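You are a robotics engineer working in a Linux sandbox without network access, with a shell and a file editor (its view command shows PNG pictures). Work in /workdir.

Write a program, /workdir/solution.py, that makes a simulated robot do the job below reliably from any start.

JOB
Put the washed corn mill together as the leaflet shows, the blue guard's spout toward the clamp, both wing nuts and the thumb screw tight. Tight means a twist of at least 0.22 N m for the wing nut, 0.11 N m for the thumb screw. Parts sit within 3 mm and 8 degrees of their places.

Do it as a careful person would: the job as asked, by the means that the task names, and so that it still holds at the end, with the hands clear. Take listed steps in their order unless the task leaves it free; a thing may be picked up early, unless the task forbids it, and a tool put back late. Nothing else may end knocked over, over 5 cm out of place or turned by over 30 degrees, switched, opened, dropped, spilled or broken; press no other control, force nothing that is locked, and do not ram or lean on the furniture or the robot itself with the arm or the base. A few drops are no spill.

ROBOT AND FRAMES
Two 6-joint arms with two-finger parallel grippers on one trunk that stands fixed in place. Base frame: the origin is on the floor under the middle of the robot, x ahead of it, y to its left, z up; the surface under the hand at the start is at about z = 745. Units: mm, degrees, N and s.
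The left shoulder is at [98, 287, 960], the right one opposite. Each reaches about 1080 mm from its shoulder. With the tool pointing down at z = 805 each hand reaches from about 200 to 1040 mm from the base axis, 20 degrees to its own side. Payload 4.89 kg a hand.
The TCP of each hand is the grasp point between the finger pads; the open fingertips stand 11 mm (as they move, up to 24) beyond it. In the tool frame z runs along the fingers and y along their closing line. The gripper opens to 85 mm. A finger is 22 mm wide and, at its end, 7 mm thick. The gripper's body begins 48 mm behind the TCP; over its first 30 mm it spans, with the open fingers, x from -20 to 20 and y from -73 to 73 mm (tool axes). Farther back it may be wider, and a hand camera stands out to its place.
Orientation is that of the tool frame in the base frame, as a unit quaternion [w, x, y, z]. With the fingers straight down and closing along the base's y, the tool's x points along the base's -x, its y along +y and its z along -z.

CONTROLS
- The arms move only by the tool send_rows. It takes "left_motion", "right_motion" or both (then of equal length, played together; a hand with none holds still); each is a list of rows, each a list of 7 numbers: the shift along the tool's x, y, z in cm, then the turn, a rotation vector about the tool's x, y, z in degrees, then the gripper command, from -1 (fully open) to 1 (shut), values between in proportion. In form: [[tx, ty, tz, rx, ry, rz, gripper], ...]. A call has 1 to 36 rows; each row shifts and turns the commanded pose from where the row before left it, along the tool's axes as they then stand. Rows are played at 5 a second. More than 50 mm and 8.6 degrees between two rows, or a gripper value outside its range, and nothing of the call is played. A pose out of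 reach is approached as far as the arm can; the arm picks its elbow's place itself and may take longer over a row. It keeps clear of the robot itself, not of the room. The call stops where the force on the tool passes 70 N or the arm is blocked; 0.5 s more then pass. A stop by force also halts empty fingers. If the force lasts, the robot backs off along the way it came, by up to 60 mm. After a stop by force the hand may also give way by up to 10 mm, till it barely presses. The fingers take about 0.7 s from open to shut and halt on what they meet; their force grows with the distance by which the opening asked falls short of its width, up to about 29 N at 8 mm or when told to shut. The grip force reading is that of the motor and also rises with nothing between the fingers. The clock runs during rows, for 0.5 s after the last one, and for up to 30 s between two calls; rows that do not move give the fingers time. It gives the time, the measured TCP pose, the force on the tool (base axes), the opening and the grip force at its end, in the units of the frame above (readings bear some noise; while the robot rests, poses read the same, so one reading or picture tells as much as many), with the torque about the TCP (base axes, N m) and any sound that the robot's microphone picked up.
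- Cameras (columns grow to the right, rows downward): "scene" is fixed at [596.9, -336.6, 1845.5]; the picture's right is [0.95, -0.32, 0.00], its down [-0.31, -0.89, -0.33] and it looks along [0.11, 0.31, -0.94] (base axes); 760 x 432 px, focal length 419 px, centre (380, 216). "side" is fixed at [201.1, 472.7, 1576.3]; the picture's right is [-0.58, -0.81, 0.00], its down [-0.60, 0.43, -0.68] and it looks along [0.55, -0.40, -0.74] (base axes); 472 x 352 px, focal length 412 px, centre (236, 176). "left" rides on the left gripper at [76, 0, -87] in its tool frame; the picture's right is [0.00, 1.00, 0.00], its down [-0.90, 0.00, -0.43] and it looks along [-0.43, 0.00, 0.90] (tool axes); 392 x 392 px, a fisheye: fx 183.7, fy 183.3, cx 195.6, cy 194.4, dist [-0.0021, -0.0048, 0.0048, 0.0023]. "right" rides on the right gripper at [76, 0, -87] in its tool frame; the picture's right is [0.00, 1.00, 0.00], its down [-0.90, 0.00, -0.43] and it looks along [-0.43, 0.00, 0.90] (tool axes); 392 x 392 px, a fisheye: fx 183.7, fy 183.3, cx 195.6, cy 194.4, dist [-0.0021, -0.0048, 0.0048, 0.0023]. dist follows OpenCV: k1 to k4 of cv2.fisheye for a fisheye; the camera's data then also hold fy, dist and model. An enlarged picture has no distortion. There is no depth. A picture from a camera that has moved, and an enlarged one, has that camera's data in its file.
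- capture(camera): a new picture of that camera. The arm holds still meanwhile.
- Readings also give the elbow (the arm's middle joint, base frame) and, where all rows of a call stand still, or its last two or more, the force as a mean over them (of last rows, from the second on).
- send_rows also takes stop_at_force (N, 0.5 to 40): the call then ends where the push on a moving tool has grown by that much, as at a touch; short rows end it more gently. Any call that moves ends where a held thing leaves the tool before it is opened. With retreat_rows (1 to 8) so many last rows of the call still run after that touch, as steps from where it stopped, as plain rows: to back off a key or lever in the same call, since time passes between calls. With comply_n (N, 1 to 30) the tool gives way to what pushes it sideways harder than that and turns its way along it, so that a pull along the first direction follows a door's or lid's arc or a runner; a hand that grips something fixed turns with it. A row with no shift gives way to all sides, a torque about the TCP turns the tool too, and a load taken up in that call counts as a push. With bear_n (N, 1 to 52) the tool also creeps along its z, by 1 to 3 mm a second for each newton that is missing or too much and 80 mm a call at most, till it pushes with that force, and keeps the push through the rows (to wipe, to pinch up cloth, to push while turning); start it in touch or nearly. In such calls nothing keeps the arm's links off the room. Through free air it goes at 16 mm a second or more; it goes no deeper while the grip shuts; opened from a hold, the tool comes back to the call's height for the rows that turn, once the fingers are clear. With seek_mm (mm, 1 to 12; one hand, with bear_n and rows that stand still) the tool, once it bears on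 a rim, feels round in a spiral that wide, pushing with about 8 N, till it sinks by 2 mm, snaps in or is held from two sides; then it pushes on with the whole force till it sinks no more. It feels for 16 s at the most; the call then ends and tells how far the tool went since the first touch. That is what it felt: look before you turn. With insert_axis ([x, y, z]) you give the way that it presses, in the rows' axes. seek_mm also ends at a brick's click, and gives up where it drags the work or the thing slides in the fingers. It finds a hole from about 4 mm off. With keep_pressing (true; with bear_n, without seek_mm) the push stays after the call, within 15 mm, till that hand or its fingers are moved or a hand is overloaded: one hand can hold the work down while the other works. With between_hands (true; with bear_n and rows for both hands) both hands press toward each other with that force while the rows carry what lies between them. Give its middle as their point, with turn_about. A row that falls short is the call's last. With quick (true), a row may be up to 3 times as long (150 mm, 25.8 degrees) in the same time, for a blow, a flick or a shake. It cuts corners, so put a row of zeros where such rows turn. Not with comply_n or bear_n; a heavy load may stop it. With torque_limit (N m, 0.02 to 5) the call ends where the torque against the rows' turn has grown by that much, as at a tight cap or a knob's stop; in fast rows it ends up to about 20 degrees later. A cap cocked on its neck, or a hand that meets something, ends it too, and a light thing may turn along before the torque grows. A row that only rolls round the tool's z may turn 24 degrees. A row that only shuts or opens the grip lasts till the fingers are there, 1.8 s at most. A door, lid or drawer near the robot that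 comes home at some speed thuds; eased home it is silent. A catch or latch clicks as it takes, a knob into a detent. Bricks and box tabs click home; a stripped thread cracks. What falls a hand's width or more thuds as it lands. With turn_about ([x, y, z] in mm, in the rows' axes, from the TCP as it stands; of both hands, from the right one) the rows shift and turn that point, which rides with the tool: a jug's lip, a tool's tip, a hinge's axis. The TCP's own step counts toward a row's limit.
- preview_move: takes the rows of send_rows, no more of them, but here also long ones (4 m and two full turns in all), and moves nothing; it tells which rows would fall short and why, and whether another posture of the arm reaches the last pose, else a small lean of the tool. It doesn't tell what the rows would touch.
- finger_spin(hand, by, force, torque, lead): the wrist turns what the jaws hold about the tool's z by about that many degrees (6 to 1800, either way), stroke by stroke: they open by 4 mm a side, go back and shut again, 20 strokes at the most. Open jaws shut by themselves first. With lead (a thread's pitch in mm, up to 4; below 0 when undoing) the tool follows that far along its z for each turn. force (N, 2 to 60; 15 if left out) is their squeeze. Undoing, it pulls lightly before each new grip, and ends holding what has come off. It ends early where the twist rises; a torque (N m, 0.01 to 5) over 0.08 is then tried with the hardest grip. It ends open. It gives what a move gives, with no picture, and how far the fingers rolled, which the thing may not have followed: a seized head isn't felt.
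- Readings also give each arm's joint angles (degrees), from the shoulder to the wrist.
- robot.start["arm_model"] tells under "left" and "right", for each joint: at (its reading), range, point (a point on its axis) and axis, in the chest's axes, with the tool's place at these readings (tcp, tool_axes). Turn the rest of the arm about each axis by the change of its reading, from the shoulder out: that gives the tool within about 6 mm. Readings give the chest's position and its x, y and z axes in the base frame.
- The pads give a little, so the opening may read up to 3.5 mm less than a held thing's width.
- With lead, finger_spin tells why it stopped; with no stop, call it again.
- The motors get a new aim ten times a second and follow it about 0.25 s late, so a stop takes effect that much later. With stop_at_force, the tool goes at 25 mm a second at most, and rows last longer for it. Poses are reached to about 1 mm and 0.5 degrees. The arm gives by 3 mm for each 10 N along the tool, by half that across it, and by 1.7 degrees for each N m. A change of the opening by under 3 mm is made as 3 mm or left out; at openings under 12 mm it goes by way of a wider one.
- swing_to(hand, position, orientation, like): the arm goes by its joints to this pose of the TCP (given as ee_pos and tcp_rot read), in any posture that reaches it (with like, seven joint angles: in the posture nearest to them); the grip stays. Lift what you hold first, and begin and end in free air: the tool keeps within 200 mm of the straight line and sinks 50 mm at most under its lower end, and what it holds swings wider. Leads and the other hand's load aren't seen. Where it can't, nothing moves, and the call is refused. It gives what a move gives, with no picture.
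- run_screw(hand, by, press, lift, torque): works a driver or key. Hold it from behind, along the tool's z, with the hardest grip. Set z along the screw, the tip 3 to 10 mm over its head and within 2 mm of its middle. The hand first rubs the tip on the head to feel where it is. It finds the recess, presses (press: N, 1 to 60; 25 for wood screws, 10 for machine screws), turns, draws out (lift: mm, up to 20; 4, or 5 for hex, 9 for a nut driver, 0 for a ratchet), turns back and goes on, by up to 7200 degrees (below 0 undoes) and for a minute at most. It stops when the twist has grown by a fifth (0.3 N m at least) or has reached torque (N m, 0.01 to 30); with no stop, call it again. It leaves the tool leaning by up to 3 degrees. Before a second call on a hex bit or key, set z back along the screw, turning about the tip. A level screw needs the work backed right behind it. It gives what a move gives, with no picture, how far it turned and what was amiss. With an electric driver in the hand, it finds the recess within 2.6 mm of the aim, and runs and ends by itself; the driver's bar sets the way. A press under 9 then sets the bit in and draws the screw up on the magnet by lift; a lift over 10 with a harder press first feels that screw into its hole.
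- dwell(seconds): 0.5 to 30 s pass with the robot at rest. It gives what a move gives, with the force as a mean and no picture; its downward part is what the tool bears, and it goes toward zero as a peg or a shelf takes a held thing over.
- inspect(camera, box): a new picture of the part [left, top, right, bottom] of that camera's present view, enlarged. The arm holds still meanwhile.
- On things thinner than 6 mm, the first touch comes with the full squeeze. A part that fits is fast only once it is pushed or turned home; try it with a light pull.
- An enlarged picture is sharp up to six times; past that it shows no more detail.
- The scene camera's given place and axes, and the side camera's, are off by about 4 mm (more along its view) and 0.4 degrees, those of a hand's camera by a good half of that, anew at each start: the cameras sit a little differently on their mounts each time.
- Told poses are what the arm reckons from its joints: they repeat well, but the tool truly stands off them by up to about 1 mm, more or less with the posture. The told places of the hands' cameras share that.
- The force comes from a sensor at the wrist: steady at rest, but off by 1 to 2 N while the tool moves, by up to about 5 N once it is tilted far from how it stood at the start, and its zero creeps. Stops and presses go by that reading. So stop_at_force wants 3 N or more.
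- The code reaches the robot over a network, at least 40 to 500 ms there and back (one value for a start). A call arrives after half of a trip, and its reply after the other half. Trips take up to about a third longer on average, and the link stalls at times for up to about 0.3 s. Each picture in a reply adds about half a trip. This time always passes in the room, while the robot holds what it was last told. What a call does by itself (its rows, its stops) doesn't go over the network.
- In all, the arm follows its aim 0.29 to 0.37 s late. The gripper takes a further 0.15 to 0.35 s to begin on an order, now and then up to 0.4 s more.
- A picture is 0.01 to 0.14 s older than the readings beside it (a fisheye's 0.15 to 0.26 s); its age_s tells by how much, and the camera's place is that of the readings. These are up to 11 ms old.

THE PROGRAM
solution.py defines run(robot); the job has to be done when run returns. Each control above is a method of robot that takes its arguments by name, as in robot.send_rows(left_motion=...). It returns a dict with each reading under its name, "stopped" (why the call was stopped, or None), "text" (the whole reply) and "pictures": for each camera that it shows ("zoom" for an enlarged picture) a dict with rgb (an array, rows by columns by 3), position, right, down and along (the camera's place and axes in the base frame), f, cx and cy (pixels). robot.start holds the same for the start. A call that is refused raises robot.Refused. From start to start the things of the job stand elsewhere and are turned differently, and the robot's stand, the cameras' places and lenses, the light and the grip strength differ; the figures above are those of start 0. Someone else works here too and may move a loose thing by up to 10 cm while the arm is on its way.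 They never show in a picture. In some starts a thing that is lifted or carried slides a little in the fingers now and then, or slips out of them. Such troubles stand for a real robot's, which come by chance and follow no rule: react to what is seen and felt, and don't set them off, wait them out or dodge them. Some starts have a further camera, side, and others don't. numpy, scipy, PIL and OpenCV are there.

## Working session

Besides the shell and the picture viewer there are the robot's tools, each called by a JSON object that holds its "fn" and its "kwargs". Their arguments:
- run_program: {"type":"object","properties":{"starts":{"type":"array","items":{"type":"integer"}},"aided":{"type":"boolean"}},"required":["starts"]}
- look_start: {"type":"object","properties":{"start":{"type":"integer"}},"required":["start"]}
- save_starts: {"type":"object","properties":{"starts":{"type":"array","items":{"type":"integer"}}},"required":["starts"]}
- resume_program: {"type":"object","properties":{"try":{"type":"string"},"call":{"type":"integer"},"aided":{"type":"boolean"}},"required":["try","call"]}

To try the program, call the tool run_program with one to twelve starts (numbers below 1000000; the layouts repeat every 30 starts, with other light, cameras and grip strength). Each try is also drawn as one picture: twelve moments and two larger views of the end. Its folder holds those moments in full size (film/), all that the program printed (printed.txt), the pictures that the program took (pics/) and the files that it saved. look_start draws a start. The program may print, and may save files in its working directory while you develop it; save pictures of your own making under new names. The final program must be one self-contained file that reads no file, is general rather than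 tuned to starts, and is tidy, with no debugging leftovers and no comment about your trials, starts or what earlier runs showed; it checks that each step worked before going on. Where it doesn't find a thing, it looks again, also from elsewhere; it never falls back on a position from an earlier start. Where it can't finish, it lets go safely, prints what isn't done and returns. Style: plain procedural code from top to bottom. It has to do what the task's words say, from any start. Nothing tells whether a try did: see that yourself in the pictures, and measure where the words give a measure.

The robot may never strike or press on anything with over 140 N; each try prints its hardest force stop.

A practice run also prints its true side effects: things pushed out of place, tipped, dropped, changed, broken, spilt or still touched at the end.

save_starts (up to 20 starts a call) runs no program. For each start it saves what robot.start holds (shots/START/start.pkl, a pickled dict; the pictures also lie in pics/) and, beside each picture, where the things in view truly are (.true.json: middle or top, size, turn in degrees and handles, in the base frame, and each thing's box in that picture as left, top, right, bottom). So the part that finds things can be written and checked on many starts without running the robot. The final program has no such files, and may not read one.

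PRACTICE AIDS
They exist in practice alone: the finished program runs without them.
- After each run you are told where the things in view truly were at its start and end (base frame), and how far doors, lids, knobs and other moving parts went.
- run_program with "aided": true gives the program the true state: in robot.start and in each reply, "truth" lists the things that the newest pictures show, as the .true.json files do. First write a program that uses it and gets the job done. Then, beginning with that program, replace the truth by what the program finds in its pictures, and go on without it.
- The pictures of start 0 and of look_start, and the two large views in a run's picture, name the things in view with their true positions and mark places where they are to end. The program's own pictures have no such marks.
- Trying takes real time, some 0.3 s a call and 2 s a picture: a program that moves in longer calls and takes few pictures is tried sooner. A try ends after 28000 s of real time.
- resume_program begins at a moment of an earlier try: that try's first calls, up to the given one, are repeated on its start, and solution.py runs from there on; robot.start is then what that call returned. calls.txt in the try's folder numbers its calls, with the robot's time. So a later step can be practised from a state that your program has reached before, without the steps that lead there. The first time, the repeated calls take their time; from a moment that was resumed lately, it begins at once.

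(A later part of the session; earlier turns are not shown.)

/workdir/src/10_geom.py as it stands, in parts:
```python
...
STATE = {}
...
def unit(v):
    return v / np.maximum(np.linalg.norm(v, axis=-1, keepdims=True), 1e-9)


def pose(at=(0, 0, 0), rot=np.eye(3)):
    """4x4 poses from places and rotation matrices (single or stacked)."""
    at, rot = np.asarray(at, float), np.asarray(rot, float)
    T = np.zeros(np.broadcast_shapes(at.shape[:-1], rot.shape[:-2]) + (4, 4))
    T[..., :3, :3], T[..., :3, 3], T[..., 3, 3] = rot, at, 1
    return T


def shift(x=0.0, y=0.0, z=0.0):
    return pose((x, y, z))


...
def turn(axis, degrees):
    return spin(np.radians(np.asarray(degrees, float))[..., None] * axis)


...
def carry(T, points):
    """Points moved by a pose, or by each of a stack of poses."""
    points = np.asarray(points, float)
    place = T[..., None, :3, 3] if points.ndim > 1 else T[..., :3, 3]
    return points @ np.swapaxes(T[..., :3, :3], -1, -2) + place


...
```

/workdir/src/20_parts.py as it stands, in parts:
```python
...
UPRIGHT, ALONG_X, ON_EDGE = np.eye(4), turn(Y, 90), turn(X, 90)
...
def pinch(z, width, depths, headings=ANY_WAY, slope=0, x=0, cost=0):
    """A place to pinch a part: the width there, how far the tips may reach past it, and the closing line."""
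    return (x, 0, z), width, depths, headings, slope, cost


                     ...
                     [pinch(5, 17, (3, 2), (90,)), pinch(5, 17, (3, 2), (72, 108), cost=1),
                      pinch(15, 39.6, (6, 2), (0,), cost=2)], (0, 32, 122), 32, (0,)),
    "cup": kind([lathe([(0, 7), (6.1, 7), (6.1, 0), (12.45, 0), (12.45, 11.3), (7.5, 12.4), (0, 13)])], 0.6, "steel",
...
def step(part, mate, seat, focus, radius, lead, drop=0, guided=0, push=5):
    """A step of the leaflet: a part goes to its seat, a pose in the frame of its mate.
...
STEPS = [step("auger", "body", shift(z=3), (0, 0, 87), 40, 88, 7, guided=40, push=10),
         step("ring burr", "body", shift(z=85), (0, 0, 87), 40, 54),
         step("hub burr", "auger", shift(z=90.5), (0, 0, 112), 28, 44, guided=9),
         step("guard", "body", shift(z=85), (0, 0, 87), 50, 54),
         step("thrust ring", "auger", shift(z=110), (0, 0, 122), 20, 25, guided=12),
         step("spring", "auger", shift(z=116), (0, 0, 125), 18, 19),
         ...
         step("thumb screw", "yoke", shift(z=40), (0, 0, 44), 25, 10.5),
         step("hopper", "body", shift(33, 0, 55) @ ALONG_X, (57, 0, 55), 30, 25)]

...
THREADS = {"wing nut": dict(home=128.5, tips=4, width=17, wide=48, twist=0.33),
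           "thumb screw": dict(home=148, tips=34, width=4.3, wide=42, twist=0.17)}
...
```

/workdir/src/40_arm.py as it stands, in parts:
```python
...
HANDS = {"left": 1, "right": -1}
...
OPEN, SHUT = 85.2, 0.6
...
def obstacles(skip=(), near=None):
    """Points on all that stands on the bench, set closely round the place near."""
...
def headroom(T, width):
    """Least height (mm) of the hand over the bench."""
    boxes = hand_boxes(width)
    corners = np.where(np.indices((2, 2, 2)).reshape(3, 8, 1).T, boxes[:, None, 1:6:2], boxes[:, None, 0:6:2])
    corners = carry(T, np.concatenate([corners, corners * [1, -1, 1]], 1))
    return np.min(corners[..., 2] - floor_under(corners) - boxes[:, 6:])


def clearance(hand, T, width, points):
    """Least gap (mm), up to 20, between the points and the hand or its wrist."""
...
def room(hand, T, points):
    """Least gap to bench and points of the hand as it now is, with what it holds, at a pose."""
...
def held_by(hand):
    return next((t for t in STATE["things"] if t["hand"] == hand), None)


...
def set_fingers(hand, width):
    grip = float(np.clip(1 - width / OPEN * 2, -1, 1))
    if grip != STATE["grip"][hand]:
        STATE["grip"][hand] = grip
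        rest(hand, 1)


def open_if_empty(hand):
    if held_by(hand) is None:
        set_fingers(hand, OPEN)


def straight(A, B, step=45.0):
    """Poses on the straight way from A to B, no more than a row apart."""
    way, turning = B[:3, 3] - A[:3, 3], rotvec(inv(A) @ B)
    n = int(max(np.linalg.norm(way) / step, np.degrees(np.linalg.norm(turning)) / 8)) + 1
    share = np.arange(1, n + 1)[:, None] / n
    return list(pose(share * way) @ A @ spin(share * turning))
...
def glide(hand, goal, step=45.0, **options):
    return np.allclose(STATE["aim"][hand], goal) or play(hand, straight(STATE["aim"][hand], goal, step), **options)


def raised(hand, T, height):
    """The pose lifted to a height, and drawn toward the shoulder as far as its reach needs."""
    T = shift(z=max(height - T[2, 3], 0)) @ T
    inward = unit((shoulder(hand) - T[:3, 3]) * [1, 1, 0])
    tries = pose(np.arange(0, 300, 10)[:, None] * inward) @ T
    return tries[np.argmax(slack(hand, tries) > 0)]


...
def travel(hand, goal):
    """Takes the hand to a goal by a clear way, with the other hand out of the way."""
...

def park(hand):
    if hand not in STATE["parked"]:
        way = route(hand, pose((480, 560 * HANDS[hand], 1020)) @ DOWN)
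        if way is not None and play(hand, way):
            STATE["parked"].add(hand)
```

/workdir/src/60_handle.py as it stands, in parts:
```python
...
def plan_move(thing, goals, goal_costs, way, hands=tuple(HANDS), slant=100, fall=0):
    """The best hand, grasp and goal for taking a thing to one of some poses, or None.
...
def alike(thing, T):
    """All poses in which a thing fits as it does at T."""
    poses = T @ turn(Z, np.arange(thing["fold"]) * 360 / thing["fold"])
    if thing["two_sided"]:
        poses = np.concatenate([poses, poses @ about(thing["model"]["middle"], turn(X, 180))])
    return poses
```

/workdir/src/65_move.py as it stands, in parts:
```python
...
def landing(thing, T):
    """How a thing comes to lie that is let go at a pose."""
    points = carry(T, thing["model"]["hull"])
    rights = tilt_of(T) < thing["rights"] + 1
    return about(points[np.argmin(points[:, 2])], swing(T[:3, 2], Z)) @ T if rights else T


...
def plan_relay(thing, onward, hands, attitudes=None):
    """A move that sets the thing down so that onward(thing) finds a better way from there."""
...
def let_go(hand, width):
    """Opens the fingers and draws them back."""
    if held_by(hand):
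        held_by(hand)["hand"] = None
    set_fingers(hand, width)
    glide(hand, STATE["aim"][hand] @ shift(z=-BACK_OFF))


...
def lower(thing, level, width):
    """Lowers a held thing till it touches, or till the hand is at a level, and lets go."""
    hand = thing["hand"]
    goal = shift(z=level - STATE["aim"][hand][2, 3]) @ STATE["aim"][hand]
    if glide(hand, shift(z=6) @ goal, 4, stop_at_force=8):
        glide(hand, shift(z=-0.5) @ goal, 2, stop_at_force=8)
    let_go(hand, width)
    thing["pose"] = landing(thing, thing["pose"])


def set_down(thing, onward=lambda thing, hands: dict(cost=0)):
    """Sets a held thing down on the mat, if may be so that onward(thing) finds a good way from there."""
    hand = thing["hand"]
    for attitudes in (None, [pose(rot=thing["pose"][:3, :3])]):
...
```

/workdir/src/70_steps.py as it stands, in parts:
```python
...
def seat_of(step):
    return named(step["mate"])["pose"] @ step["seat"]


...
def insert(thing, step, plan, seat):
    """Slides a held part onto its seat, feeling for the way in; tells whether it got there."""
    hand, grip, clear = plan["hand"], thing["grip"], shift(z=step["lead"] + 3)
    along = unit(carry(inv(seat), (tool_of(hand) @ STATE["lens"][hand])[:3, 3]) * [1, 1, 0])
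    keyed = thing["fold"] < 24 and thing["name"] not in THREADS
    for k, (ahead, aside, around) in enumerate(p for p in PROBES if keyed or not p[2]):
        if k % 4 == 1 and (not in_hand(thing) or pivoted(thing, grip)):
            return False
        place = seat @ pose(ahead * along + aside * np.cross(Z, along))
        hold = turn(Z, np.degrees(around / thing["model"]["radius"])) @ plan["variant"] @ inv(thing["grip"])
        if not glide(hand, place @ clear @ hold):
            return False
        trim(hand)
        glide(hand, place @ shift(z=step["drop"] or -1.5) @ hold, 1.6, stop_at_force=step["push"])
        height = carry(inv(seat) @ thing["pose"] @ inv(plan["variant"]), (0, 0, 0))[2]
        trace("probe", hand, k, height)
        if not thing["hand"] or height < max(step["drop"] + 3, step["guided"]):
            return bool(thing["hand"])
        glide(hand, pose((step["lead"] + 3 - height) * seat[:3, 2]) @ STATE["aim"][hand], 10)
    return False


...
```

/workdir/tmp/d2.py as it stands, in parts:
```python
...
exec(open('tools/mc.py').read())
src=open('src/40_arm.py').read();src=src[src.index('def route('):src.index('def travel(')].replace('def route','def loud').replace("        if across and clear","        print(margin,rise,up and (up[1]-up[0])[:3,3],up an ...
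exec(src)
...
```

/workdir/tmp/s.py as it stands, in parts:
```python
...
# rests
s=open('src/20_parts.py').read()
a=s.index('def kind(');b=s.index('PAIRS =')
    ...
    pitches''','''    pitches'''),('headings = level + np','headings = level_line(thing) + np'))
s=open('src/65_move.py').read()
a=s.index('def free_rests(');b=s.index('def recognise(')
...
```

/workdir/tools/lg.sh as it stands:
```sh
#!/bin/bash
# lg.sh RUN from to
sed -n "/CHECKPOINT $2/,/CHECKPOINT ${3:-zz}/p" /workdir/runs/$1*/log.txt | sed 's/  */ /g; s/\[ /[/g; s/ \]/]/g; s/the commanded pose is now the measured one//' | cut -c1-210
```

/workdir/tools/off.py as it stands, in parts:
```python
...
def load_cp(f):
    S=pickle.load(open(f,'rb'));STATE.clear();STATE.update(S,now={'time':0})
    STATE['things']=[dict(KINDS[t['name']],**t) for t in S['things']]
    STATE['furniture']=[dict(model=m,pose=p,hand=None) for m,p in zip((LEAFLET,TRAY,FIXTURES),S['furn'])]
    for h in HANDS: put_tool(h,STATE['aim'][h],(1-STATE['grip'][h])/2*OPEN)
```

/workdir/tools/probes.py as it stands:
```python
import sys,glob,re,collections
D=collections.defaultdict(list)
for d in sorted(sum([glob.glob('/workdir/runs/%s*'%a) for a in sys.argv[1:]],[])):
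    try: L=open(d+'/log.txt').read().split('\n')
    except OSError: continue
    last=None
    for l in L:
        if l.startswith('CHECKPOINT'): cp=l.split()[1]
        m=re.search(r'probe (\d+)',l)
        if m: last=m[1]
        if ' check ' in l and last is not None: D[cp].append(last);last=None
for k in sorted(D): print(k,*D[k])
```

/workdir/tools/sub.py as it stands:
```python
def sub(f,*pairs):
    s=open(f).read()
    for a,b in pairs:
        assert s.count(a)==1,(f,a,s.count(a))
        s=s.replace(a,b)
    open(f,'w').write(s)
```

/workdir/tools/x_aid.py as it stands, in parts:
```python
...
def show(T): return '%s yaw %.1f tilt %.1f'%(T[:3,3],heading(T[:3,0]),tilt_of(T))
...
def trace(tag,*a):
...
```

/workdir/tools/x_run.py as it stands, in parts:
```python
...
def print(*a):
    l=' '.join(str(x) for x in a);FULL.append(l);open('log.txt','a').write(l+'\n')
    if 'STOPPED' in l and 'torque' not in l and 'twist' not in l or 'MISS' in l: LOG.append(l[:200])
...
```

```bash
cd /workdir && ./py tools/probes.py 038 039 040; tools/lg.sh 039_start14 13 14 | grep -v stroke; tools/lg.sh 039_start15 11 12
```

```text
00 0 0 0 0 0 0 0 0 0 0 0 0 0 0 0 0 0 0
01 0 0 0 0 0 0 0 1 0 0 0 3 0 0 0 0 0 0
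02 0 0 0 0 0 0 0 0 0 0 0 0 0 0 0 0 0 0
03 0 0 0 0 0 0 0 0 0 0 0 0 0 0 0 0 0 0
04 0 0 0 0 0 0 0 0 0 0 0 0 0 0 0 0 0 0
05 0 0 0 0 0 0 0 0 0 0 0 0 0 0 0 0 0 0
06 0 0 0 0 0 0 0 0 0 0 0 0 0 0 0 0 0 10
07 6 0 0 0 2 0 0 0 0 0 0 0 0 0 0 0 0 0
08 0 2 0 2 1 2 0 0 0 0 0 0 0 0 0 0 0 0
09 0 2 0 0 8 0 0 0 0 0 0 0 0 0 0 0 0 0
10 0 0 0 0 0 0 1 0 0 0 0 0 0 0 0 0 0 0
11 0 0 0 0 0 0 0 0 0 0 0 0 0 0 1 0 0 0
12 0 0 0 0 0 0 0 0 0 0 0 0 0 0 1 0 0 0
13 0 1 0 0 0 0 0 0 0 2 0 0 0 2 0 0 0 0
14 0 1 0 0 0 0 0 0 0 3 0 0 0 0 2 0 0 6
15 0 0 3 0 3 0 0 2 0 2 1 0 8 0 0 0 0 2
CHECKPOINT 13 call 582 t 985.3
 995.5 locate wing nut [954.89 121.96 753.65] yaw 174.2 tilt 0.0 moved [1.01 -0.43 -0.56] [0. 0. 0.6] share 0.68 2 snap 108
 995.5 plan wing nut left pick [956.16 121.83 780.93] yaw 174.2 tilt 165.0 place [815.16 16.77 918.49] yaw 166.1 tilt 165.0 wide 39 39 cost 3.4
 999.4 centre wing nut moved [-0.28 0.13 -0.1] [0. 0. 0.] share 0.71 1 snap 110
 1003.5 shut off [0.03 0.17 1.27] want 17.0 [956.2, 122.1, 779.6] F [0.5, -0.1, 1.1] M [0.02, 0.07, 0.01] open 18.1 | 
1003.5 held [-0.56 0.2 -0.] [0.2 0.03 1.91] shown [0.6 -0.01 -0.89] [-0.01 -0.1 0.] 0.77
1007.7 centre body moved [1.15 -0.2 0.39] [0. 0. 0.] share 0.41 1 snap 112
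 1013.1 probe 0 height 4.9 [816.3, 16.5, 922.4] F [0.3, 0.5, -0.2] M [-0.06, 0.04, -0.01] open 18.1 | 
 1018.6 probe 1 height 5.9 [817.3, 15.7, 923.4] F [0.6, 0.0, -0.5] M [-0.01, 0.08, 0.0] open 18.1 | 
 1023.1 probe 2 height -1.4 [815.6, 17.2, 916.1] F [1.7, 0.8, -1.1] M [0.06, 0.04, 0.02] open 18.1 | 
1031.0 mill [-0.05 0.66 -0.] [0. 0. -0.1] 791 0.52
1031.0 check wing nut off [-0.26 0.33 -1.1] yaw 0.8 tilt 0.0 share 0.61 2 snap 113
1038.2 centre wing nut moved [-0.34 -0.3 -0.06] [0. 0. 0.] share 0.71 1 snap 115
1161.2 missed 7.6
1169.2 mill [1.21 0.62 0.] [0. 0. 0.7] 299 0.62
1169.2 check wing nut off [0.09 0. 0.79] yaw 176.9 tilt 0.0 share 0.64 2 snap 116
1175.6 centre wing nut moved [-0.35 0.31 0.03] [0. 0. 0.] share 0.63 1 snap 118
 call 683 STOPPED stopped in row 19 (left hand): the torque grew by the amount asked; 
1195.5 tight 0 0 [0. -0.05 0.14 0.15 0.17 0.21 0.21 0.27 0.32 0.36 0.41] 0.01
1204.5 mill [-0.51 0.44 -0.] [0. 0. -0.3] 487 0.53
1204.5 check wing nut off [-0.29 -0.04 -0.51] yaw 31.0 tilt 0.0 share 0.59 2 snap 119
1204.5 FITTED 13 wing nut
CHECKPOINT 14 call 701 t 1208.6
CHECKPOINT 11 call 543 t 900.4
 915.4 locate washer [711.21 169.39 760.47] yaw -53.0 tilt 34.7 moved [7.59 -0.31 -4.51] [5.6 34.3 -1.9] share 0.40 2 snap 111
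 941.8 locate washer [710.59 169.44 760.56] yaw 17.1 tilt 39.2 moved [2.42 0.31 3.04] [13.2 36.9 6.1] share 0.40 2 snap 113
 968.0 locate washer [711.42 169.21 761.52] yaw 52.9 tilt 52.1 moved [3.05 0.22 4.85] [23.5 32.1 9.] share 0.65 2 snap 115
 968.0 plan washer right pick [714.61 164.04 785.53] yaw 176.6 tilt 166.7 place [731. -94.38 902.34] yaw -158.3 tilt 135.0 wide 44 44 cost 5.4
 974.5 centre washer moved [0.05 0.22 0.02] [0. 0. 0.] share 0.65 1 snap 117
 979.0 shut off [-0.04 0.03 0.05] want 22.0 [714.7, 164.3, 785.5] F [-1.2, -1.5, 1.6] M [0.2, -0.17, -0.05] open 20.3 | 
 979.0 held [-1.19 -1.17 0.] [-10.37 -0.27 -9.38] shown [8.89 -0.45 -12.76] [-17.16 2.43 -17.85] 0.57
 980.2 slid [5.7 -0.36 -7.92] [0.05 0.61 0.03] 0.57 True
 980.2 plan washer right pick [714.8 164.6 815.6] yaw 176.6 tilt 166.5 place [842.17 -159.17 777.78] yaw -179.5 tilt 170.4 wide 85 44 cost 8.6
 991.7 plan washer None
 996.5 locate washer [832.38 -158.48 755.41] yaw 34.0 tilt 0.0 moved [2.98 1.39 -5.89] [0. 0. -17.8] share 0.89 2 snap 120
 996.5 plan washer right pick [832.53 -158.13 779.27] yaw -166.0 tilt 180.0 place [745.96 -88.42 909.01] yaw -165.5 tilt 180.0 wide 44 44 cost 0.9
1000.0 centre washer moved [-0.24 -0.51 -0.07] [0. 0. 0.] share 0.90 1 snap 122
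 1004.7 shut off [-0.36 0.16 0.9] want 22.0 [832.6, -158.4, 778.3] F [0.2, -0.9, 2.5] M [0.23, -0.01, 0.01] open 21.7 | 
1004.7 held [-0.33 0.03 0.] [-0.1 -0.01 9.2] shown [0.33 -0. -0.48] [0.12 0.36 10.3] 0.69
1006.0 slid [-2.43 -0.03 4.23] [0.05 -13.29 0.02] 0.57 True
1008.8 slid [1.64 0.13 -3.4] [0.03 12.13 -0.04] 0.77 True
1012.3 centre body moved [1.17 0.38 0.22] [0. 0. 0.] share 0.71 1 snap 126
 1017.0 probe 0 height 6.2 [747.0, -88.4, 909.4] F [-0.2, -1.4, -0.1] M [0.21, -0.03, -0.01] open 21.7 | 
1025.0 mill [0.54 0.06 0.] [0. 0. 0.2] 521 0.57
1025.0 check washer off [-0.83 0.22 1.09] yaw -18.0 tilt 0.0 share 0.74 2 snap 127
1025.0 FITTED 11 washer
CHECKPOINT 12 call 615 t 1028.4
```

```bash
cd /workdir && tools/lg.sh 039_start14 06 07;  tools/lg.sh 039_start14 02 03; tools/lg.sh 040_start19 00 01; tools/lg.sh 040_start3 00 01
```

```text
CHECKPOINT 06 call 311 t 537.6
 542.5 locate cup [861.61 -237.54 754.] yaw 5.3 tilt 0.0 moved [2.29 -0.25 -0.91] [0. -11.5 -3.5] share 0.75 2 snap 54
 542.5 plan cup right pick [861.61 -237.54 779.8] yaw -171.3 tilt 180.0 place [760.7 -39.29 912.51] yaw -164.3 tilt 180.0 wide 47 47 cost 1.1
 546.0 centre cup moved [-0.14 0.53 -0.02] [0. 0. 0.] share 0.74 1 snap 56
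 551.1 shut off [0.09 -0.07 2.29] want 25.0 [861.4, -237.1, 777.5] F [0.5, -0.6, 3.2] M [-0.03, -0.03, 0.02] open 24.9 | 
 551.1 held [0.08 0.12 0.] [-0. 0.09 6.3] shown [-0.63 -0.04 0.83] [0.05 -1. -2.3] 0.75
 557.6 centre auger moved [-0.37 0.33 -0.03] [0. 0. 0.] share 0.82 1 snap 58
 561.9 probe 0 height 0.3 [760.3, -38.9, 910.5] F [-0.7, 0.2, 4.4] M [-0.11, 0.02, 0.02] open 24.9 | 
 569.8 mill [0.08 0.7 0.] [0. 0. 0.2] 635 0.50
 569.8 check cup off [0.01 0.12 0.12] yaw -21.4 tilt 0.0 share 0.70 2 snap 59
 569.8 FITTED 6 cup
CHECKPOINT 07 call 339 t 573.2
CHECKPOINT 02 call 196 t 356.1
 361.5 locate hub burr [792.86 221.05 753.76] yaw -0.7 tilt 0.0 moved [0.26 -0.63 -0.51] [0. 0. 0.3] share 0.71 2 snap 26
 361.5 plan hub burr left pick [792.86 221.05 788.5] yaw 164.3 tilt 180.0 place [760.23 -38.31 882.44] yaw 165.8 tilt 180.0 wide 48 48 cost 1.1
 366.2 centre hub burr moved [0.09 0.42 -0.] [0. 0. 0.] share 0.76 1 snap 28
 370.7 shut off [0.12 0.21 0.2] want 26.0 [792.9, 221.7, 788.3] F [-0.7, -0.4, 0.4] M [0.03, -0.06, 0.01] open 25.3 | 
 370.7 held [-0.5 0.08 0.] [0.19 -0.05 0.3] shown [0.16 -0. -0.32] [-0.08 -0.29 0.1] 0.73
 377.9 centre auger moved [-0.71 -0.17 -0.09] [0. 0. 0.] share 0.67 1 snap 30
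 388.5 probe 0 height 0.0 [759.7, -38.4, 882.2] F [-0.3, -0.5, 0.0] M [0.02, -0.05, 0.01] open 24.3 | 
 396.0 mill [-0.3 -0.18 0.] [0. 0. -0.2] 1282 0.56
 396.0 check hub burr off [-0.63 0.24 0.9] yaw 3.4 tilt 0.0 share 0.64 2 snap 31
 396.0 FITTED 2 hub burr
CHECKPOINT 03 call 225 t 401.0
CHECKPOINT 00 call 104 t 219.3
 219.3 plan body left pick [835.5 -18.79 818.5] yaw -155.6 tilt 179.8 place [736.61 7.55 818.35] yaw 149.9 tilt 180.0 wide 48 48 cost 4.4
 236.3 centre body moved [0.89 -0.59 0.16] [0. 0. 0.] share 0.48 1 snap 1
 241.8 shut off [-0.26 0.08 -0.33] want 26.0 [836.6, -19.2, 819.0] F [1.1, 1.5, 0.2] M [-0.07, -0.04, 0.01] open 26.9 | 
 241.8 held [-0.07 0.11 0.] [-1.12 0.04 -0.6] shown [-0.1 0.04 0.65] [0.13 -0.05 0.] 0.50
 259.0 locate body [785.36 -16.21 753.45] yaw -30.2 tilt 0.0 moved [-0.38 2.3 -9.52] [0.4 0.2 -0.4] share 0.56 2 snap 3
 273.7 locate auger [736.27 -284.66 768.82] yaw 93.0 tilt 90.3 moved [0.31 0.37 1.37] [4.3 0.4 0.3] share 0.47 2 snap 5
 273.7 plan auger right pick [840.17 -279.32 782.96] yaw -176.6 tilt 164.6 place [770.62 -16.94 867.4] yaw -177.2 tilt 105.0 wide 36 36 cost 6.5
 280.1 centre auger moved [0.28 0.23 0.] [0. 0. 0.] share 0.55 1 snap 7
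 285.9 shut off [-0.26 0.29 -0.42] want 13.5 [840.8, -278.8, 783.3] F [-0.8, 0.3, 1.5] M [0.04, -0.12, -0.02] open 11.9 | 
 285.9 held [0.14 -0.19 -0.] [12.1 -0.06 3.22] shown [0.01 -0.01 0.09] [0.76 0.24 0.21] 0.55
 288.6 slid [-6.01 -0.51 14.63] [-0.26 -31.16 -0.19] 0.54 True
 295.0 slid [-8.88 0.61 6.16] [-0.79 -24.88 -1.11] 0.62 True
 299.7 centre body moved [-0.98 0.73 -0.15] [0. 0. -0.1] share 0.54 1 snap 11
 315.8 probe 0 height 7.2 [787.5, -14.7, 878.8] F [-0.6, 0.3, -2.6] M [-0.05, 0.13, -0.01] open 11.9 | 
 325.8 mill [-1. 0.4 0.] [0. 0. 0.] 1588 0.61
 325.8 check auger off [0.62 -0.11 -0.09] yaw 0.7 tilt 0.0 share 0.63 2 snap 12
 325.8 FITTED 0 auger
CHECKPOINT 01 call 153 t 329.7
CHECKPOINT 00 call 104 t 239.2
 239.2 plan body left pick [778.47 -29.13 818.39] yaw 67.2 tilt 179.8 place [829.17 -16.07 818.22] yaw 164.9 tilt 180.0 wide 48 48 cost 5.6
 253.9 centre body moved [0.61 -1.4 0.23] [0. 0. 0.] share 0.59 1 snap 1
 259.9 shut off [1.41 0.19 -0.39] want 26.0 [779.8, -29.3, 819.0] F [-1.0, 3.1, 0.4] M [-0.06, -0.09, 0.04] open 26.4 | 
 259.9 held [0.44 -0.31 0.] [0.67 0.04 0.1] shown [0.07 -0.03 -1.68] [0.76 -0.76 0.2] 0.53
 284.5 locate body [776.39 -0.16 753.75] yaw 164.3 tilt 0.0 moved [0.36 1.02 -0.95] [0.3 -0.2 -0.4] share 0.54 2 snap 3
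 293.8 locate auger [872.87 -122.77 769.61] yaw -3.2 tilt 90.1 moved [2.06 -0.81 0.59] [8.1 126.2 1.3] share 0.37 2 snap 5
 313.1 locate auger [872.66 -122.1 768.7] yaw -2.9 tilt 89.9 moved [0.29 0.16 0.59] [0. -1.5 0.1] share 0.41 2 snap 7
 332.2 locate auger [872.85 -122.04 768.11] yaw -2.8 tilt 89.9 moved [0.39 0.31 0.57] [0.1 -0.9 0.1] share 0.40 2 snap 9
 332.2 plan auger right pick [875.13 -234.58 781.24] yaw 44.7 tilt 115.2 place [762.24 -5.68 876.06] yaw -158.7 tilt 150.0 wide 36 36 cost 7.5
 339.1 centre auger moved [-0.67 0.93 0.52] [0. 0. 0.] share 0.49 1 snap 11
 344.9 shut off [-2.4 1.22 1.54] want 14.5 [874.0, -233.5, 778.7] F [-0.8, -0.5, -0.8] M [0.32, 0.01, -0.06] open 11.9 | 
 344.9 held [-0.08 0.09 -0.] [-9.89 0.01 -19.12] shown [0.15 0.03 -0.32] [0. -0.81 0.08] 0.53
 355.1 centre body moved [-0.24 0.14 -0.06] [0. 0. 0.2] share 0.55 1 snap 13
 371.8 probe 0 height 5.1 [764.3, -3.2, 874.0] F [0.2, -0.8, -1.6] M [-0.08, -0.04, 0.02] open 11.9 | 
 381.9 mill [-0.19 0.35 -0.] [0. 0. 0.3] 1880 0.55
 381.9 check auger off [0.1 -0.63 0.] yaw -2.4 tilt 0.0 share 0.58 2 snap 14
 381.9 FITTED 0 auger
CHECKPOINT 01 call 165 t 386.1
```

```bash
cd /workdir && cat tools/pick.py; ls runs/040_start17 | head -20; ls runs/040_start17/pics | sed -n '90,125p' | tr '\n' ' '; sed -n '372,415p' runs/040_start17/calls.txt | cut -c1-160
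```

```text
import sys,glob
from PIL import Image
d=glob.glob('/workdir/runs/%s*'%sys.argv[1])[0];ks=[int(a) for a in sys.argv[2:]];n=320;cols=min(4,len(ks))
M=Image.new('RGB',(n*cols,n*((len(ks)+cols-1)//cols)))
for i,k in enumerate(ks): M.paste(Image.open(d+'/snap%03d.jpg'%k).resize((n,n),Image.LANCZOS),(i%cols*n,i//cols*n))
M.save('/workdir/tmp/a.png')
calls.txt
cp_00.pkl
cp_01.pkl
cp_02.pkl
cp_03.pkl
cp_04.pkl
cp_05.pkl
cp_06.pkl
cp_07.pkl
cp_08.pkl
cp_09.pkl
cp_10.pkl
cp_11.pkl
cp_12.pkl
cp_13.pkl
cp_14.pkl
cp_15.pkl
cp_survey.pkl
film
film.png
100_zoom.png 1034_zoom.json 1034_zoom.png 1036_zoom.json 1036_zoom.png 1039_zoom.json 1039_zoom.png 1041_zoom.json 1041_zoom.png 1044_zoom.json 1044_zoom.png 1048_zoom.json 1048_zoom.png 104_zoom.json 104_zoom.png 1050_zoom.json 1050_zoom.png 1052_zoom.json 1052_zoom.png 1053_zoom.json 1053_zoom.png 1058_zoom.json 1058_zoom.png 1070_zoom.json 1070_zoom.png 1073_zoom.json 1073_zoom.png 1076_zoom.json 1076_zoom.png 107_zoom.json 107_zoom.png 109_zoom.json 109_zoom.png 112_zoom.json 112_zoom.png 1136_zoom.json 372 644.4 s send_rows
373 644.5 s inspect
374 647.9 s send_rows
375 653.9 s send_rows
376 654.0 s inspect
377 655.8 s send_rows
378 656.0 s inspect
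379 659.2 s send_rows
380 660.8 s send_rows
381 660.9 s inspect
382 662.0 s send_rows
383 663.7 s send_rows
384 665.2 s send_rows
385 665.3 s inspect
386 666.6 s send_rows
387 666.8 s inspect
388 672.3 s send_rows
389 675.2 s send_rows
390 676.8 s send_rows
391 678.3 s send_rows
392 679.3 s send_rows
393 681.1 s send_rows
394 683.4 s send_rows
395 683.5 s inspect
396 686.6 s send_rows
397 686.8 s inspect
398 690.1 s send_rows
399 690.2 s inspect
400 692.3 s send_rows
401 692.4 s inspect
402 695.5 s send_rows
403 695.6 s inspect
404 698.7 s send_rows
405 698.8 s inspect
406 703.2 s send_rows
407 704.8 s send_rows
408 704.9 s inspect
409 706.0 s send_rows
410 707.6 s send_rows
411 709.1 s send_rows
412 709.2 s inspect
413 710.5 s send_rows
414 710.6 s inspect
415 715.0 s send_rows
```

```bash
cd /workdir && ./py - <<'E'
from PIL import Image, ImageDraw
import os
d='runs/040_start17/pics/'
fs=sorted([f for f in os.listdir(d) if f.endswith('png')],key=lambda f:int(f.split('_')[0]))
print([f[:-9] for f in fs if 370<int(f.split('_')[0])<470])
sel=[f for f in fs if 380<int(f.split('_')[0])<440][:16]
n=300;M=Image.new('RGB',(4*n,4*n))
for i,f in enumerate(sel):
    im=Image.open(d+f).resize((n,n));ImageDraw.Draw(im).text((3,3),f,fill='yellow');M.paste(im,(i%4*n,i//4*n))
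M.save('tmp/a.png')
E
```

```text
['371', '373', '375', '376', '383', '385', '389', '391', '394', '398', '400', '402', '404', '413', '415', '418', '420', '423', '427', '429', '438', '440', '442', '444', '446', '448', '451', '456', '458', '466', '468']
```

View /workdir/tmp/a.png

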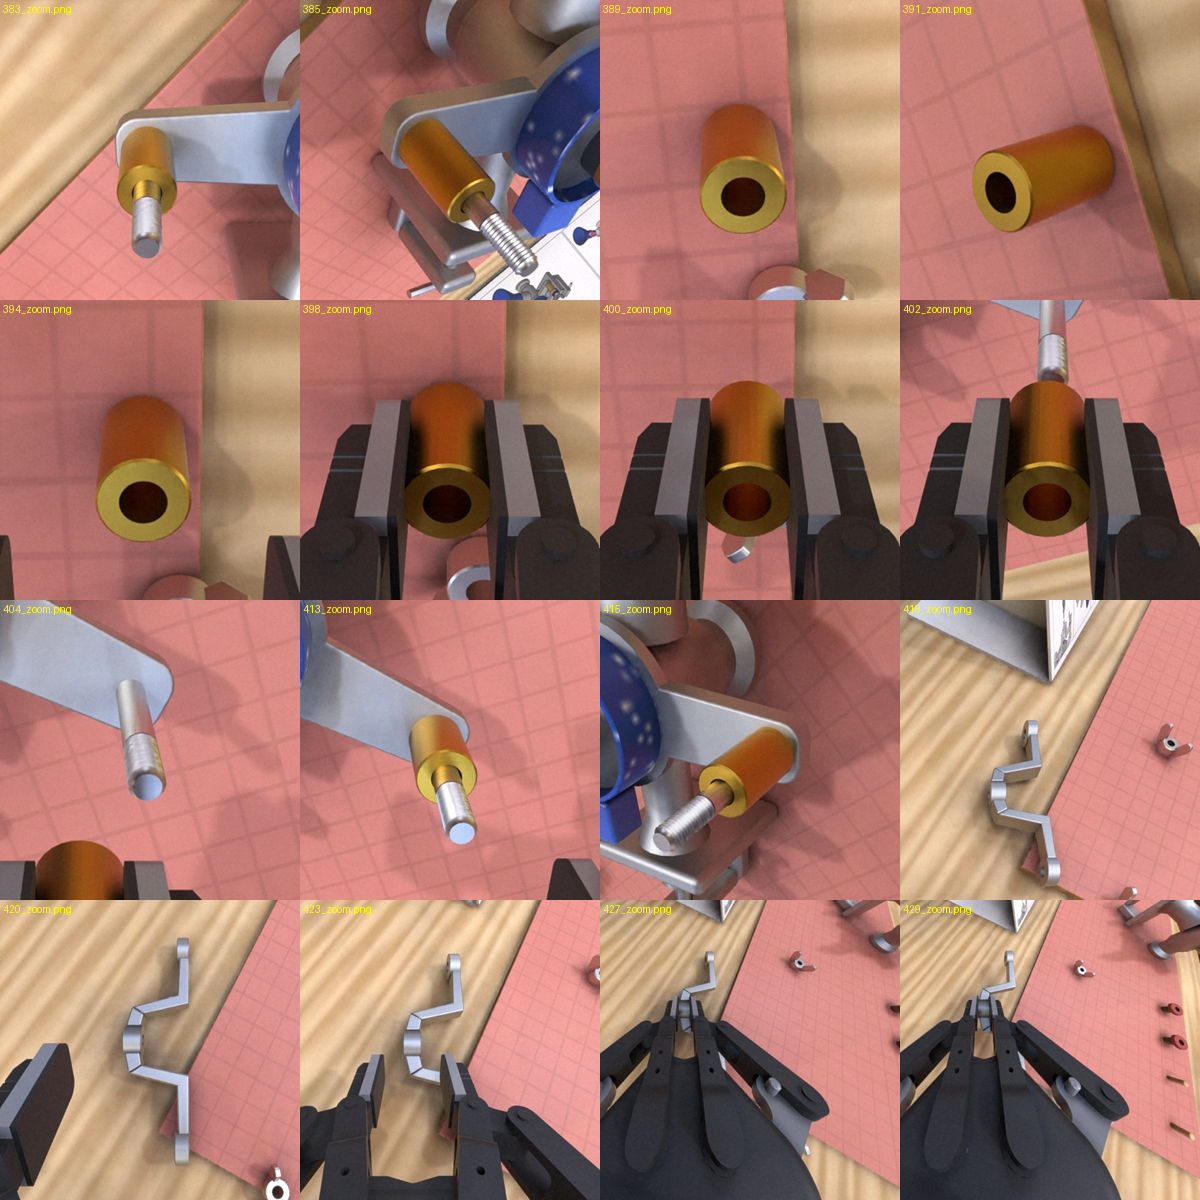

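```bash
cd /workdir && ./py - <<'E'
from PIL import Image, ImageDraw
import os
d='runs/040_start17/pics/'
fs=sorted([f for f in os.listdir(d) if f.endswith('png')],key=lambda f:int(f.split('_')[0]))
sel=[f for f in fs if 437<int(f.split('_')[0])<480][:12]
n=300;M=Image.new('RGB',(4*n,3*n))
for i,f in enumerate(sel):
    im=Image.open(d+f).resize((n,n));ImageDraw.Draw(im).text((3,3),f,fill='yellow');M.paste(im,(i%4*n,i//4*n))
M.save('tmp/a.png')
E
```

```text
(no output)
```

View /workdir/tmp/a.png

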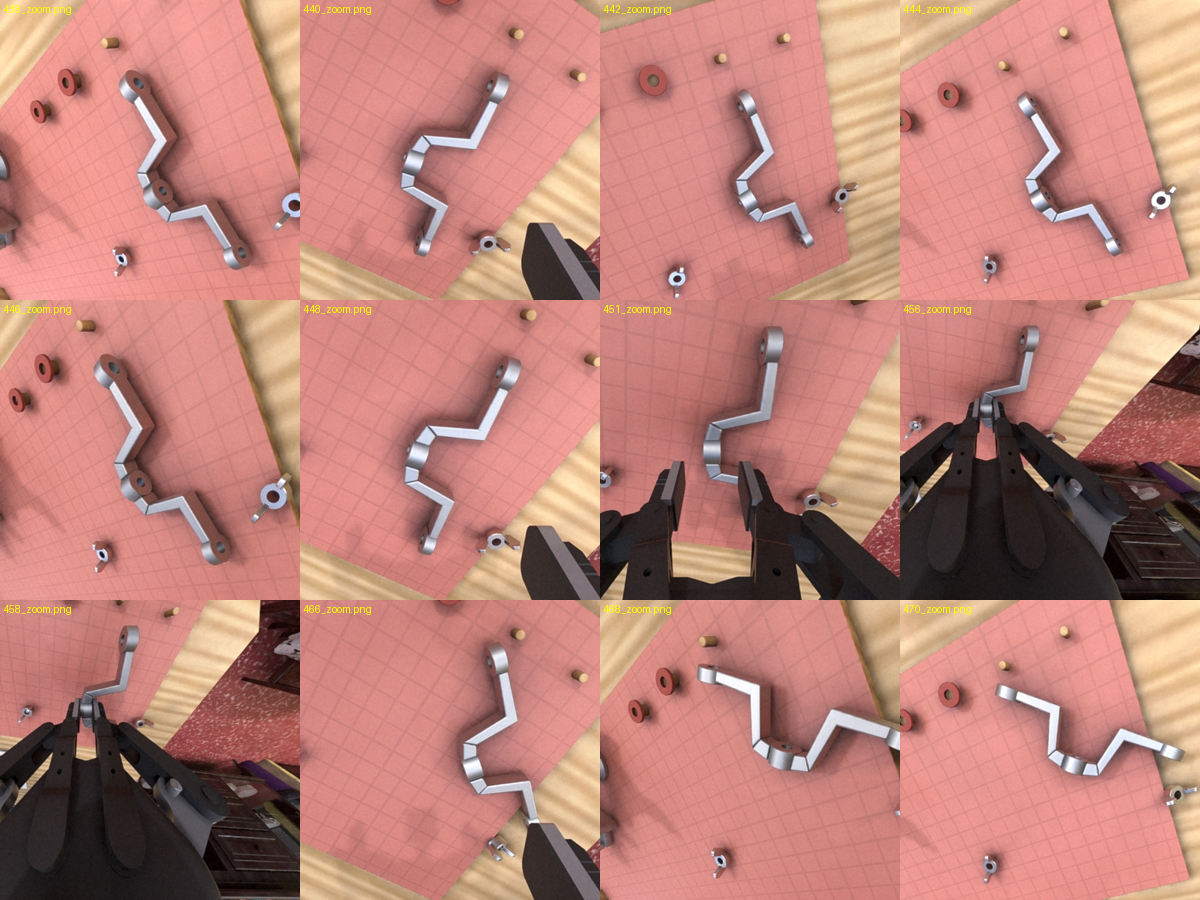

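```bash
cd /workdir && cat tools/sub.py tools/build.py && ./py - <<'E'
import sys; sys.path.insert(0,'tools')
from sub import sub
sub('src/65_move.py',
('''        glide(hand, shift(z=-0.5) @ goal, 2, stop_at_force=8)
    let_go(hand, width)
    thing["pose"] = landing(thing, thing["pose"])
''','''        glide(hand, shift(z=-0.5) @ goal, 2, stop_at_force=8)
    thing.update(hand=None, pose=landing(thing, thing["pose"]))
    set_fingers(hand, width)
    aside = pose(-25 * unit(goal[:3, 2] * [1, 1, 0])) @ STATE["aim"][hand]
    if abs(goal[2, 1]) > 0.5 and room(hand, aside, obstacles([thing])) > 0:
        glide(hand, aside, 3)  # a finger under the thing has to come out level, or it would lift it
    let_go(hand, width)
'''))
sub('src/40_arm.py',
('''def open_if_empty(hand):
    if held_by(hand) is None:
        set_fingers(hand, OPEN)


''',''),
('''def park(hand):''','''def open_if_empty(hand):
    """Opens an empty hand, higher up if the fingers have no room where it is."""
    aim = STATE["aim"][hand]
    if held_by(hand) is None and STATE["grip"][hand] > -1:
        if min(headroom(aim, OPEN), clearance(hand, aim, OPEN, obstacles())) < 3:
            travel(hand, raised(hand, aim, aim[2, 3] + 60))
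        set_fingers(hand, OPEN)


def park(hand):'''))
sub('src/20_parts.py',
('''                      pinch(15, 39.6, (6, 2), (0,), cost=2)], (0, 32, 122), 32, (0,)),''',
'''                      pinch(15, 39.6, (6, 2), (0,), cost=2), pinch(10, 20, (7, 3), (0,), 90, cost=6)],
                     (0, 32, 122), 32, (0,)),'''),
('''step("hopper", "body", shift(33, 0, 55) @ ALONG_X, (57, 0, 55), 30, 25)]''','''step("hopper", "body", shift(33, 0, 55.5) @ ALONG_X, (57, 0, 55), 30, 25, guided=8)]'''))
sub('src/70_steps.py',
('''    keyed = thing["fold"] < 24 and thing["name"] not in THREADS
''','''    keyed, enough = thing["fold"] < 24 and thing["name"] not in THREADS, max(step["drop"] + 3, step["guided"])
'''),
('''        if not thing["hand"] or height < max(step["drop"] + 3, step["guided"]):
            return bool(thing["hand"])
''','''        if not thing["hand"] or height < enough:
            return bool(thing["hand"])
        enough = max(enough, height - 0.7 * step["lead"])  # that far below the rim, it is in
'''))
E
./py tools/build.py tools/x_aid.py tools/x_run.py runs/040_start17/cp_09.pkl; ./py tools/lint.py | grep -v "unused local"; cat tools/off.py
```

```text
def sub(f,*pairs):
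    s=open(f).read()
    for a,b in pairs:
        assert s.count(a)==1,(f,a,s.count(a))
        s=s.replace(a,b)
    open(f,'w').write(s)
import sys,glob,base64,pickle
args=sys.argv[1:];tail=''
for a in [a for a in args if a.endswith('.pkl')]:
    args.remove(a);b=open(a,'rb').read();tail='\nSAVED=%r\n'%base64.b64encode(b);print('resume at call',pickle.loads(b)['calls'])
files=sorted(glob.glob('/workdir/src/*.py'))+args
open('/workdir/solution.py','w').write('\n\n'.join(open(f).read() for f in files)+tail)
resume at call 374
unused globals ['begin_aided', 'get', 'run', 'txt']
long lines [878, 1032, 1301, 1323, 2021, 2024, 2026, 2028, 2032, 2038, 2041, 2043, 2049, 2051, 2057, 2065, 2078, 2096, 2107, 2135, 2137]
# offline: load src + harness with a checkpoint
import glob,pickle,sys
exec('\n\n'.join(open(f).read() for f in sorted(glob.glob('/workdir/src/*.py'))+['/workdir/tools/x_aid.py']))
def put_tool(h,T,opening=None):
    q=Rotation.from_matrix(T[:3,:3]).as_quat();STATE['now'][h+'_ee_pos']=T[:3,3].tolist();STATE['now'][h+'_tcp_rot']=[q[3],*q[:3]];STATE['aim'][h]=T
    if opening is not None: STATE['now'][h+'_opening']=opening
def load_cp(f):
    S=pickle.load(open(f,'rb'));STATE.clear();STATE.update(S,now={'time':0})
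    STATE['things']=[dict(KINDS[t['name']],**t) for t in S['things']]
    STATE['furniture']=[dict(model=m,pose=p,hand=None) for m,p in zip((LEAFLET,TRAY,FIXTURES),S['furn'])]
    for h in HANDS: put_tool(h,STATE['aim'][h],(1-STATE['grip'][h])/2*OPEN)
```

```bash
cd /workdir && echo "STEPS = STEPS[:10]" > tmp/last.py && ./py tools/build.py tools/x_aid.py tools/x_run.py tmp/last.py runs/040_start17/cp_09.pkl && ./py -c "import solution" && cat > tmp/t1.py <<'E'
exec(open('tools/off.py').read())
load_cp('runs/040_start17/cp_12.pkl')
step=STEPS[12]
nut=[t for t in STATE['things'] if t['name']=='wing nut'][0]
def onward(part, hands):
    fits = dict(nut, fold=24)
    way = (step["lead"] - step["drop"] + 12) * seat_of(step)[:3, 2]
    return plan_move(part, alike(fits, seat_of(step) @ shift(z=step["drop"])), 0, way, hands)
for at,z in (((909.75,271.89),745),((848,100),754)):
  for yaw in (0,90,200):
    T=turn(Z,yaw)@turn(X,90)@turn(Z,25)
    T=shift(*at,z-carry(T,nut['model']['hull'])[:,2].min())@T
    nut['pose']=T
    t0=time.time()
    p=onward(nut,tuple(HANDS)) or plan_relay(nut,onward,tuple(HANDS))
    print(show(T));trace('plan',nut,p);print(p and (show(p['goal']),p['above'][2,3],p['width']),time.time()-t0)
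E
./py tmp/t1.py
```

```text
resume at call 374
[909.75 271.89 754.8 ] yaw 0.0 tilt 90.0
   0.0 plan    wing nut left pick [900.84 261.89 773.91] yaw 180.0 tilt 155.0 place [794.66  87.7  777.84] yaw 180.0 tilt 122.0 wide 42 42 cost 20.2
('[794.66  75.12 758.19] yaw 0.0 tilt 32.0', np.float64(5.510268204246676), np.float64(20.0)) 1.6749820709228516
[909.75 271.89 754.8 ] yaw 90.0 tilt 90.0
   0.0 plan    wing nut left pick [919.75 262.98 773.91] yaw 90.0 tilt 155.0 place [838.81 160.73 777.84] yaw 120.0 tilt 122.0 wide 42 42 cost 20.9
('[849.7  167.02 758.19] yaw 120.0 tilt 32.0', np.float64(5.510268204246563), np.float64(20.0)) 4.355933904647827
[909.75 271.89 754.8 ] yaw -160.0 tilt 90.0
   0.0 plan    wing nut left pick [909.77 282.54 775.56] yaw -160.0 tilt 170.0 place [841.   157.38 777.46] yaw 137.2 tilt 120.8 wide 42 42 cost 21.6
('[851.71 165.02 758.19] yaw 150.0 tilt 32.0', np.float64(6.838214122077579), np.float64(20.0)) 1.8854572772979736
[848.  100.  763.8] yaw 0.0 tilt 90.0
   0.0 plan    wing nut left pick [839.09  90.   782.91] yaw -180.0 tilt 155.0 place [794.79  27.7  777.84] yaw -180.0 tilt 122.0 wide 42 42 cost 20.1
('[794.79  15.12 758.19] yaw 0.0 tilt 32.0', np.float64(5.510268204246676), np.float64(20.0)) 4.992274761199951
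[848.  100.  763.8] yaw 90.0 tilt 90.0
   0.0 plan    wing nut right pick [858.    91.09 782.91] yaw 90.0 tilt 155.0 place [776.73   9.64 777.84] yaw 90.0 tilt 122.0 wide 42 33 cost 21.5
('[789.3    9.64 758.19] yaw 90.0 tilt 32.0', np.float64(5.510268204246563), np.float64(20.0)) 5.344154119491577
[848.  100.  763.8] yaw -160.0 tilt 90.0
   0.0 plan    wing nut left pick [848.02 110.65 784.56] yaw -160.0 tilt 170.0 place [821.04 137.34 777.46] yaw 137.2 tilt 120.8 wide 42 42 cost 21.4
('[831.75 144.97 758.19] yaw 150.0 tilt 32.0', np.float64(6.838214122077579), np.float64(20.0)) 2.3188555240631104
```

{"fn": "resume_program", "kwargs": {"try": "040_start17", "call": 374}}

```text
start 17: the program ran to its end; ended at 735 s after 50 calls; force stops 0; side effects: none; picture: runs/041_start17/film.png
truly, at the start (base frame, mm): mill body middle [855.0, -204.0, 826.0], turned 110.0 degrees; auger middle [998.0, -458.0, 812.0], turned -60.0 degrees; ring burr middle [762.0, 184.0, 758.0], turned -124.0 degrees; hub burr middle [785.0, 110.0, 763.0], turned -90.0 degrees; meal guard middle [795.0, 15.0, 765.0], turned -180.0 degrees; thrust ring middle [784.0, -555.0, 757.0], turned -105.0 degrees; mill spring middle [871.0, -561.0, 761.0], turned -107.0 degrees; thrust cup middle [672.0, -249.0, 760.0], turned 138.0 degrees; mill yoke middle [999.0, 181.0, 760.0], turned -180.0 degrees; spacer sleeve middle [701.0, 222.0, 769.0], turned 169.0 degrees; fibre washer middle [705.0, 80.0, 766.0], turned -90.0 degrees; spacer sleeve middle [823.0, 227.0, 769.0], turned 115.0 degrees; fibre washer middle [705.0, 20.0, 766.0], turned -90.0 degrees; mill hopper middle [730.0, -429.0, 796.0], turned 90.0 degrees; wing nut middle [869.0, 235.0, 764.0], turned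 127.0 degrees; wing nut middle [882.0, 32.0, 764.0], turned 150.0 degrees
truly, at the end (base frame, mm): mill body middle [745.0, -166.0, 826.0], turned 135.0 degrees; auger middle [710.0, -132.0, 824.0], turned 92.0 degrees; ring burr middle [710.0, -132.0, 843.0], turned -165.0 degrees; hub burr middle [711.0, -133.0, 857.0], turned -87.0 degrees; meal guard middle [718.0, -140.0, 850.0], turned 135.0 degrees; thrust ring middle [710.0, -133.0, 870.0], turned -65.0 degrees; mill spring middle [711.0, -132.0, 880.0], turned -71.0 degrees; thrust cup middle [711.0, -132.0, 893.0], turned 90.0 degrees; mill yoke middle [711.0, -133.0, 894.0], turned -45.0 degrees; spacer sleeve middle [656.0, -188.0, 854.0], turned -171.0 degrees; fibre washer middle [705.0, 80.0, 766.0], turned -90.0 degrees; spacer sleeve middle [766.0, -77.0, 854.0], turned 91.0 degrees; fibre washer middle [705.0, 20.0, 766.0], turned -90.0 degrees; mill hopper middle [730.0, -429.0, 796.0], turned 90.0 degrees; wing nut middle [869.0, 235.0, 764.0], turned 127.0 degrees; wing nut middle [882.0, 32.0, 764.0], turned 150.0 degrees
fitted 10 picks [1, 0, 2, 1, 1, 1, 1, 0, 0, 0, 1, 1, 1, 1, 1, 0, 0] t 734.8 calls 424 cpu 12 wall 405 in calls {'send_rows': 57, 'inspect': 9}
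```

```bash
cd /workdir && echo "STEPS = STEPS[:13]" > tmp/last.py && ./py tools/build.py tools/x_aid.py tools/x_run.py tmp/last.py runs/040_start17/cp_12.pkl
```

```text
resume at call 680
```

{"fn": "resume_program", "kwargs": {"try": "040_start17", "call": 680}}

```text
start 17: the program ran to its end; ended at 1531 s after 201 calls; force stops 0; side effects: none; picture: runs/042_start17/film.png
truly, at the start (base frame, mm): mill body middle [855.0, -204.0, 826.0], turned 110.0 degrees; auger middle [998.0, -458.0, 812.0], turned -60.0 degrees; ring burr middle [762.0, 184.0, 758.0], turned -124.0 degrees; hub burr middle [785.0, 110.0, 763.0], turned -90.0 degrees; meal guard middle [795.0, 15.0, 765.0], turned -180.0 degrees; thrust ring middle [784.0, -555.0, 757.0], turned -105.0 degrees; mill spring middle [871.0, -561.0, 761.0], turned -107.0 degrees; thrust cup middle [672.0, -249.0, 760.0], turned 138.0 degrees; mill yoke middle [999.0, 181.0, 760.0], turned -180.0 degrees; spacer sleeve middle [701.0, 222.0, 769.0], turned 169.0 degrees; fibre washer middle [705.0, 80.0, 766.0], turned -90.0 degrees; spacer sleeve middle [823.0, 227.0, 769.0], turned 115.0 degrees; fibre washer middle [705.0, 20.0, 766.0], turned -90.0 degrees; mill hopper middle [730.0, -429.0, 796.0], turned 90.0 degrees; wing nut middle [869.0, 235.0, 764.0], turned 127.0 degrees; wing nut middle [882.0, 32.0, 764.0], turned 150.0 degrees
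truly, at the end (base frame, mm): mill body middle [745.0, -167.0, 826.0], turned 135.0 degrees; hub burr middle [710.0, -133.0, 857.0], turned -87.0 degrees; meal guard middle [717.0, -141.0, 850.0], turned 135.0 degrees; thrust ring middle [710.0, -134.0, 870.0], turned -66.0 degrees; mill spring middle [710.0, -132.0, 880.0], turned -71.0 degrees; thrust cup middle [711.0, -133.0, 893.0], turned 90.0 degrees; mill yoke middle [710.0, -134.0, 894.0], turned -45.0 degrees; spacer sleeve middle [656.0, -189.0, 854.0], turned -172.0 degrees; fibre washer middle [655.0, -188.0, 881.0], turned -81.0 degrees; spacer sleeve middle [765.0, -78.0, 854.0], turned 90.0 degrees; fibre washer middle [765.0, -78.0, 881.0], turned -93.0 degrees; mill hopper middle [730.0, -429.0, 796.0], turned 90.0 degrees; wing nut middle [656.0, -189.0, 893.0], turned -169.0 degrees; wing nut middle [882.0, 32.0, 764.0], turned 150.0 degrees; thumb screw middle [930.0, -511.0, 762.0], turned -168.0 degrees
fitted 13 picks [1, 0, 9, 1, 1, 1, 1, 0, 4, 0, 1, 1, 1, 1, 1, 1, 1] t 1531.0 calls 881 cpu 35 wall 697 in calls {'send_rows': 328, 'inspect': 25}
```

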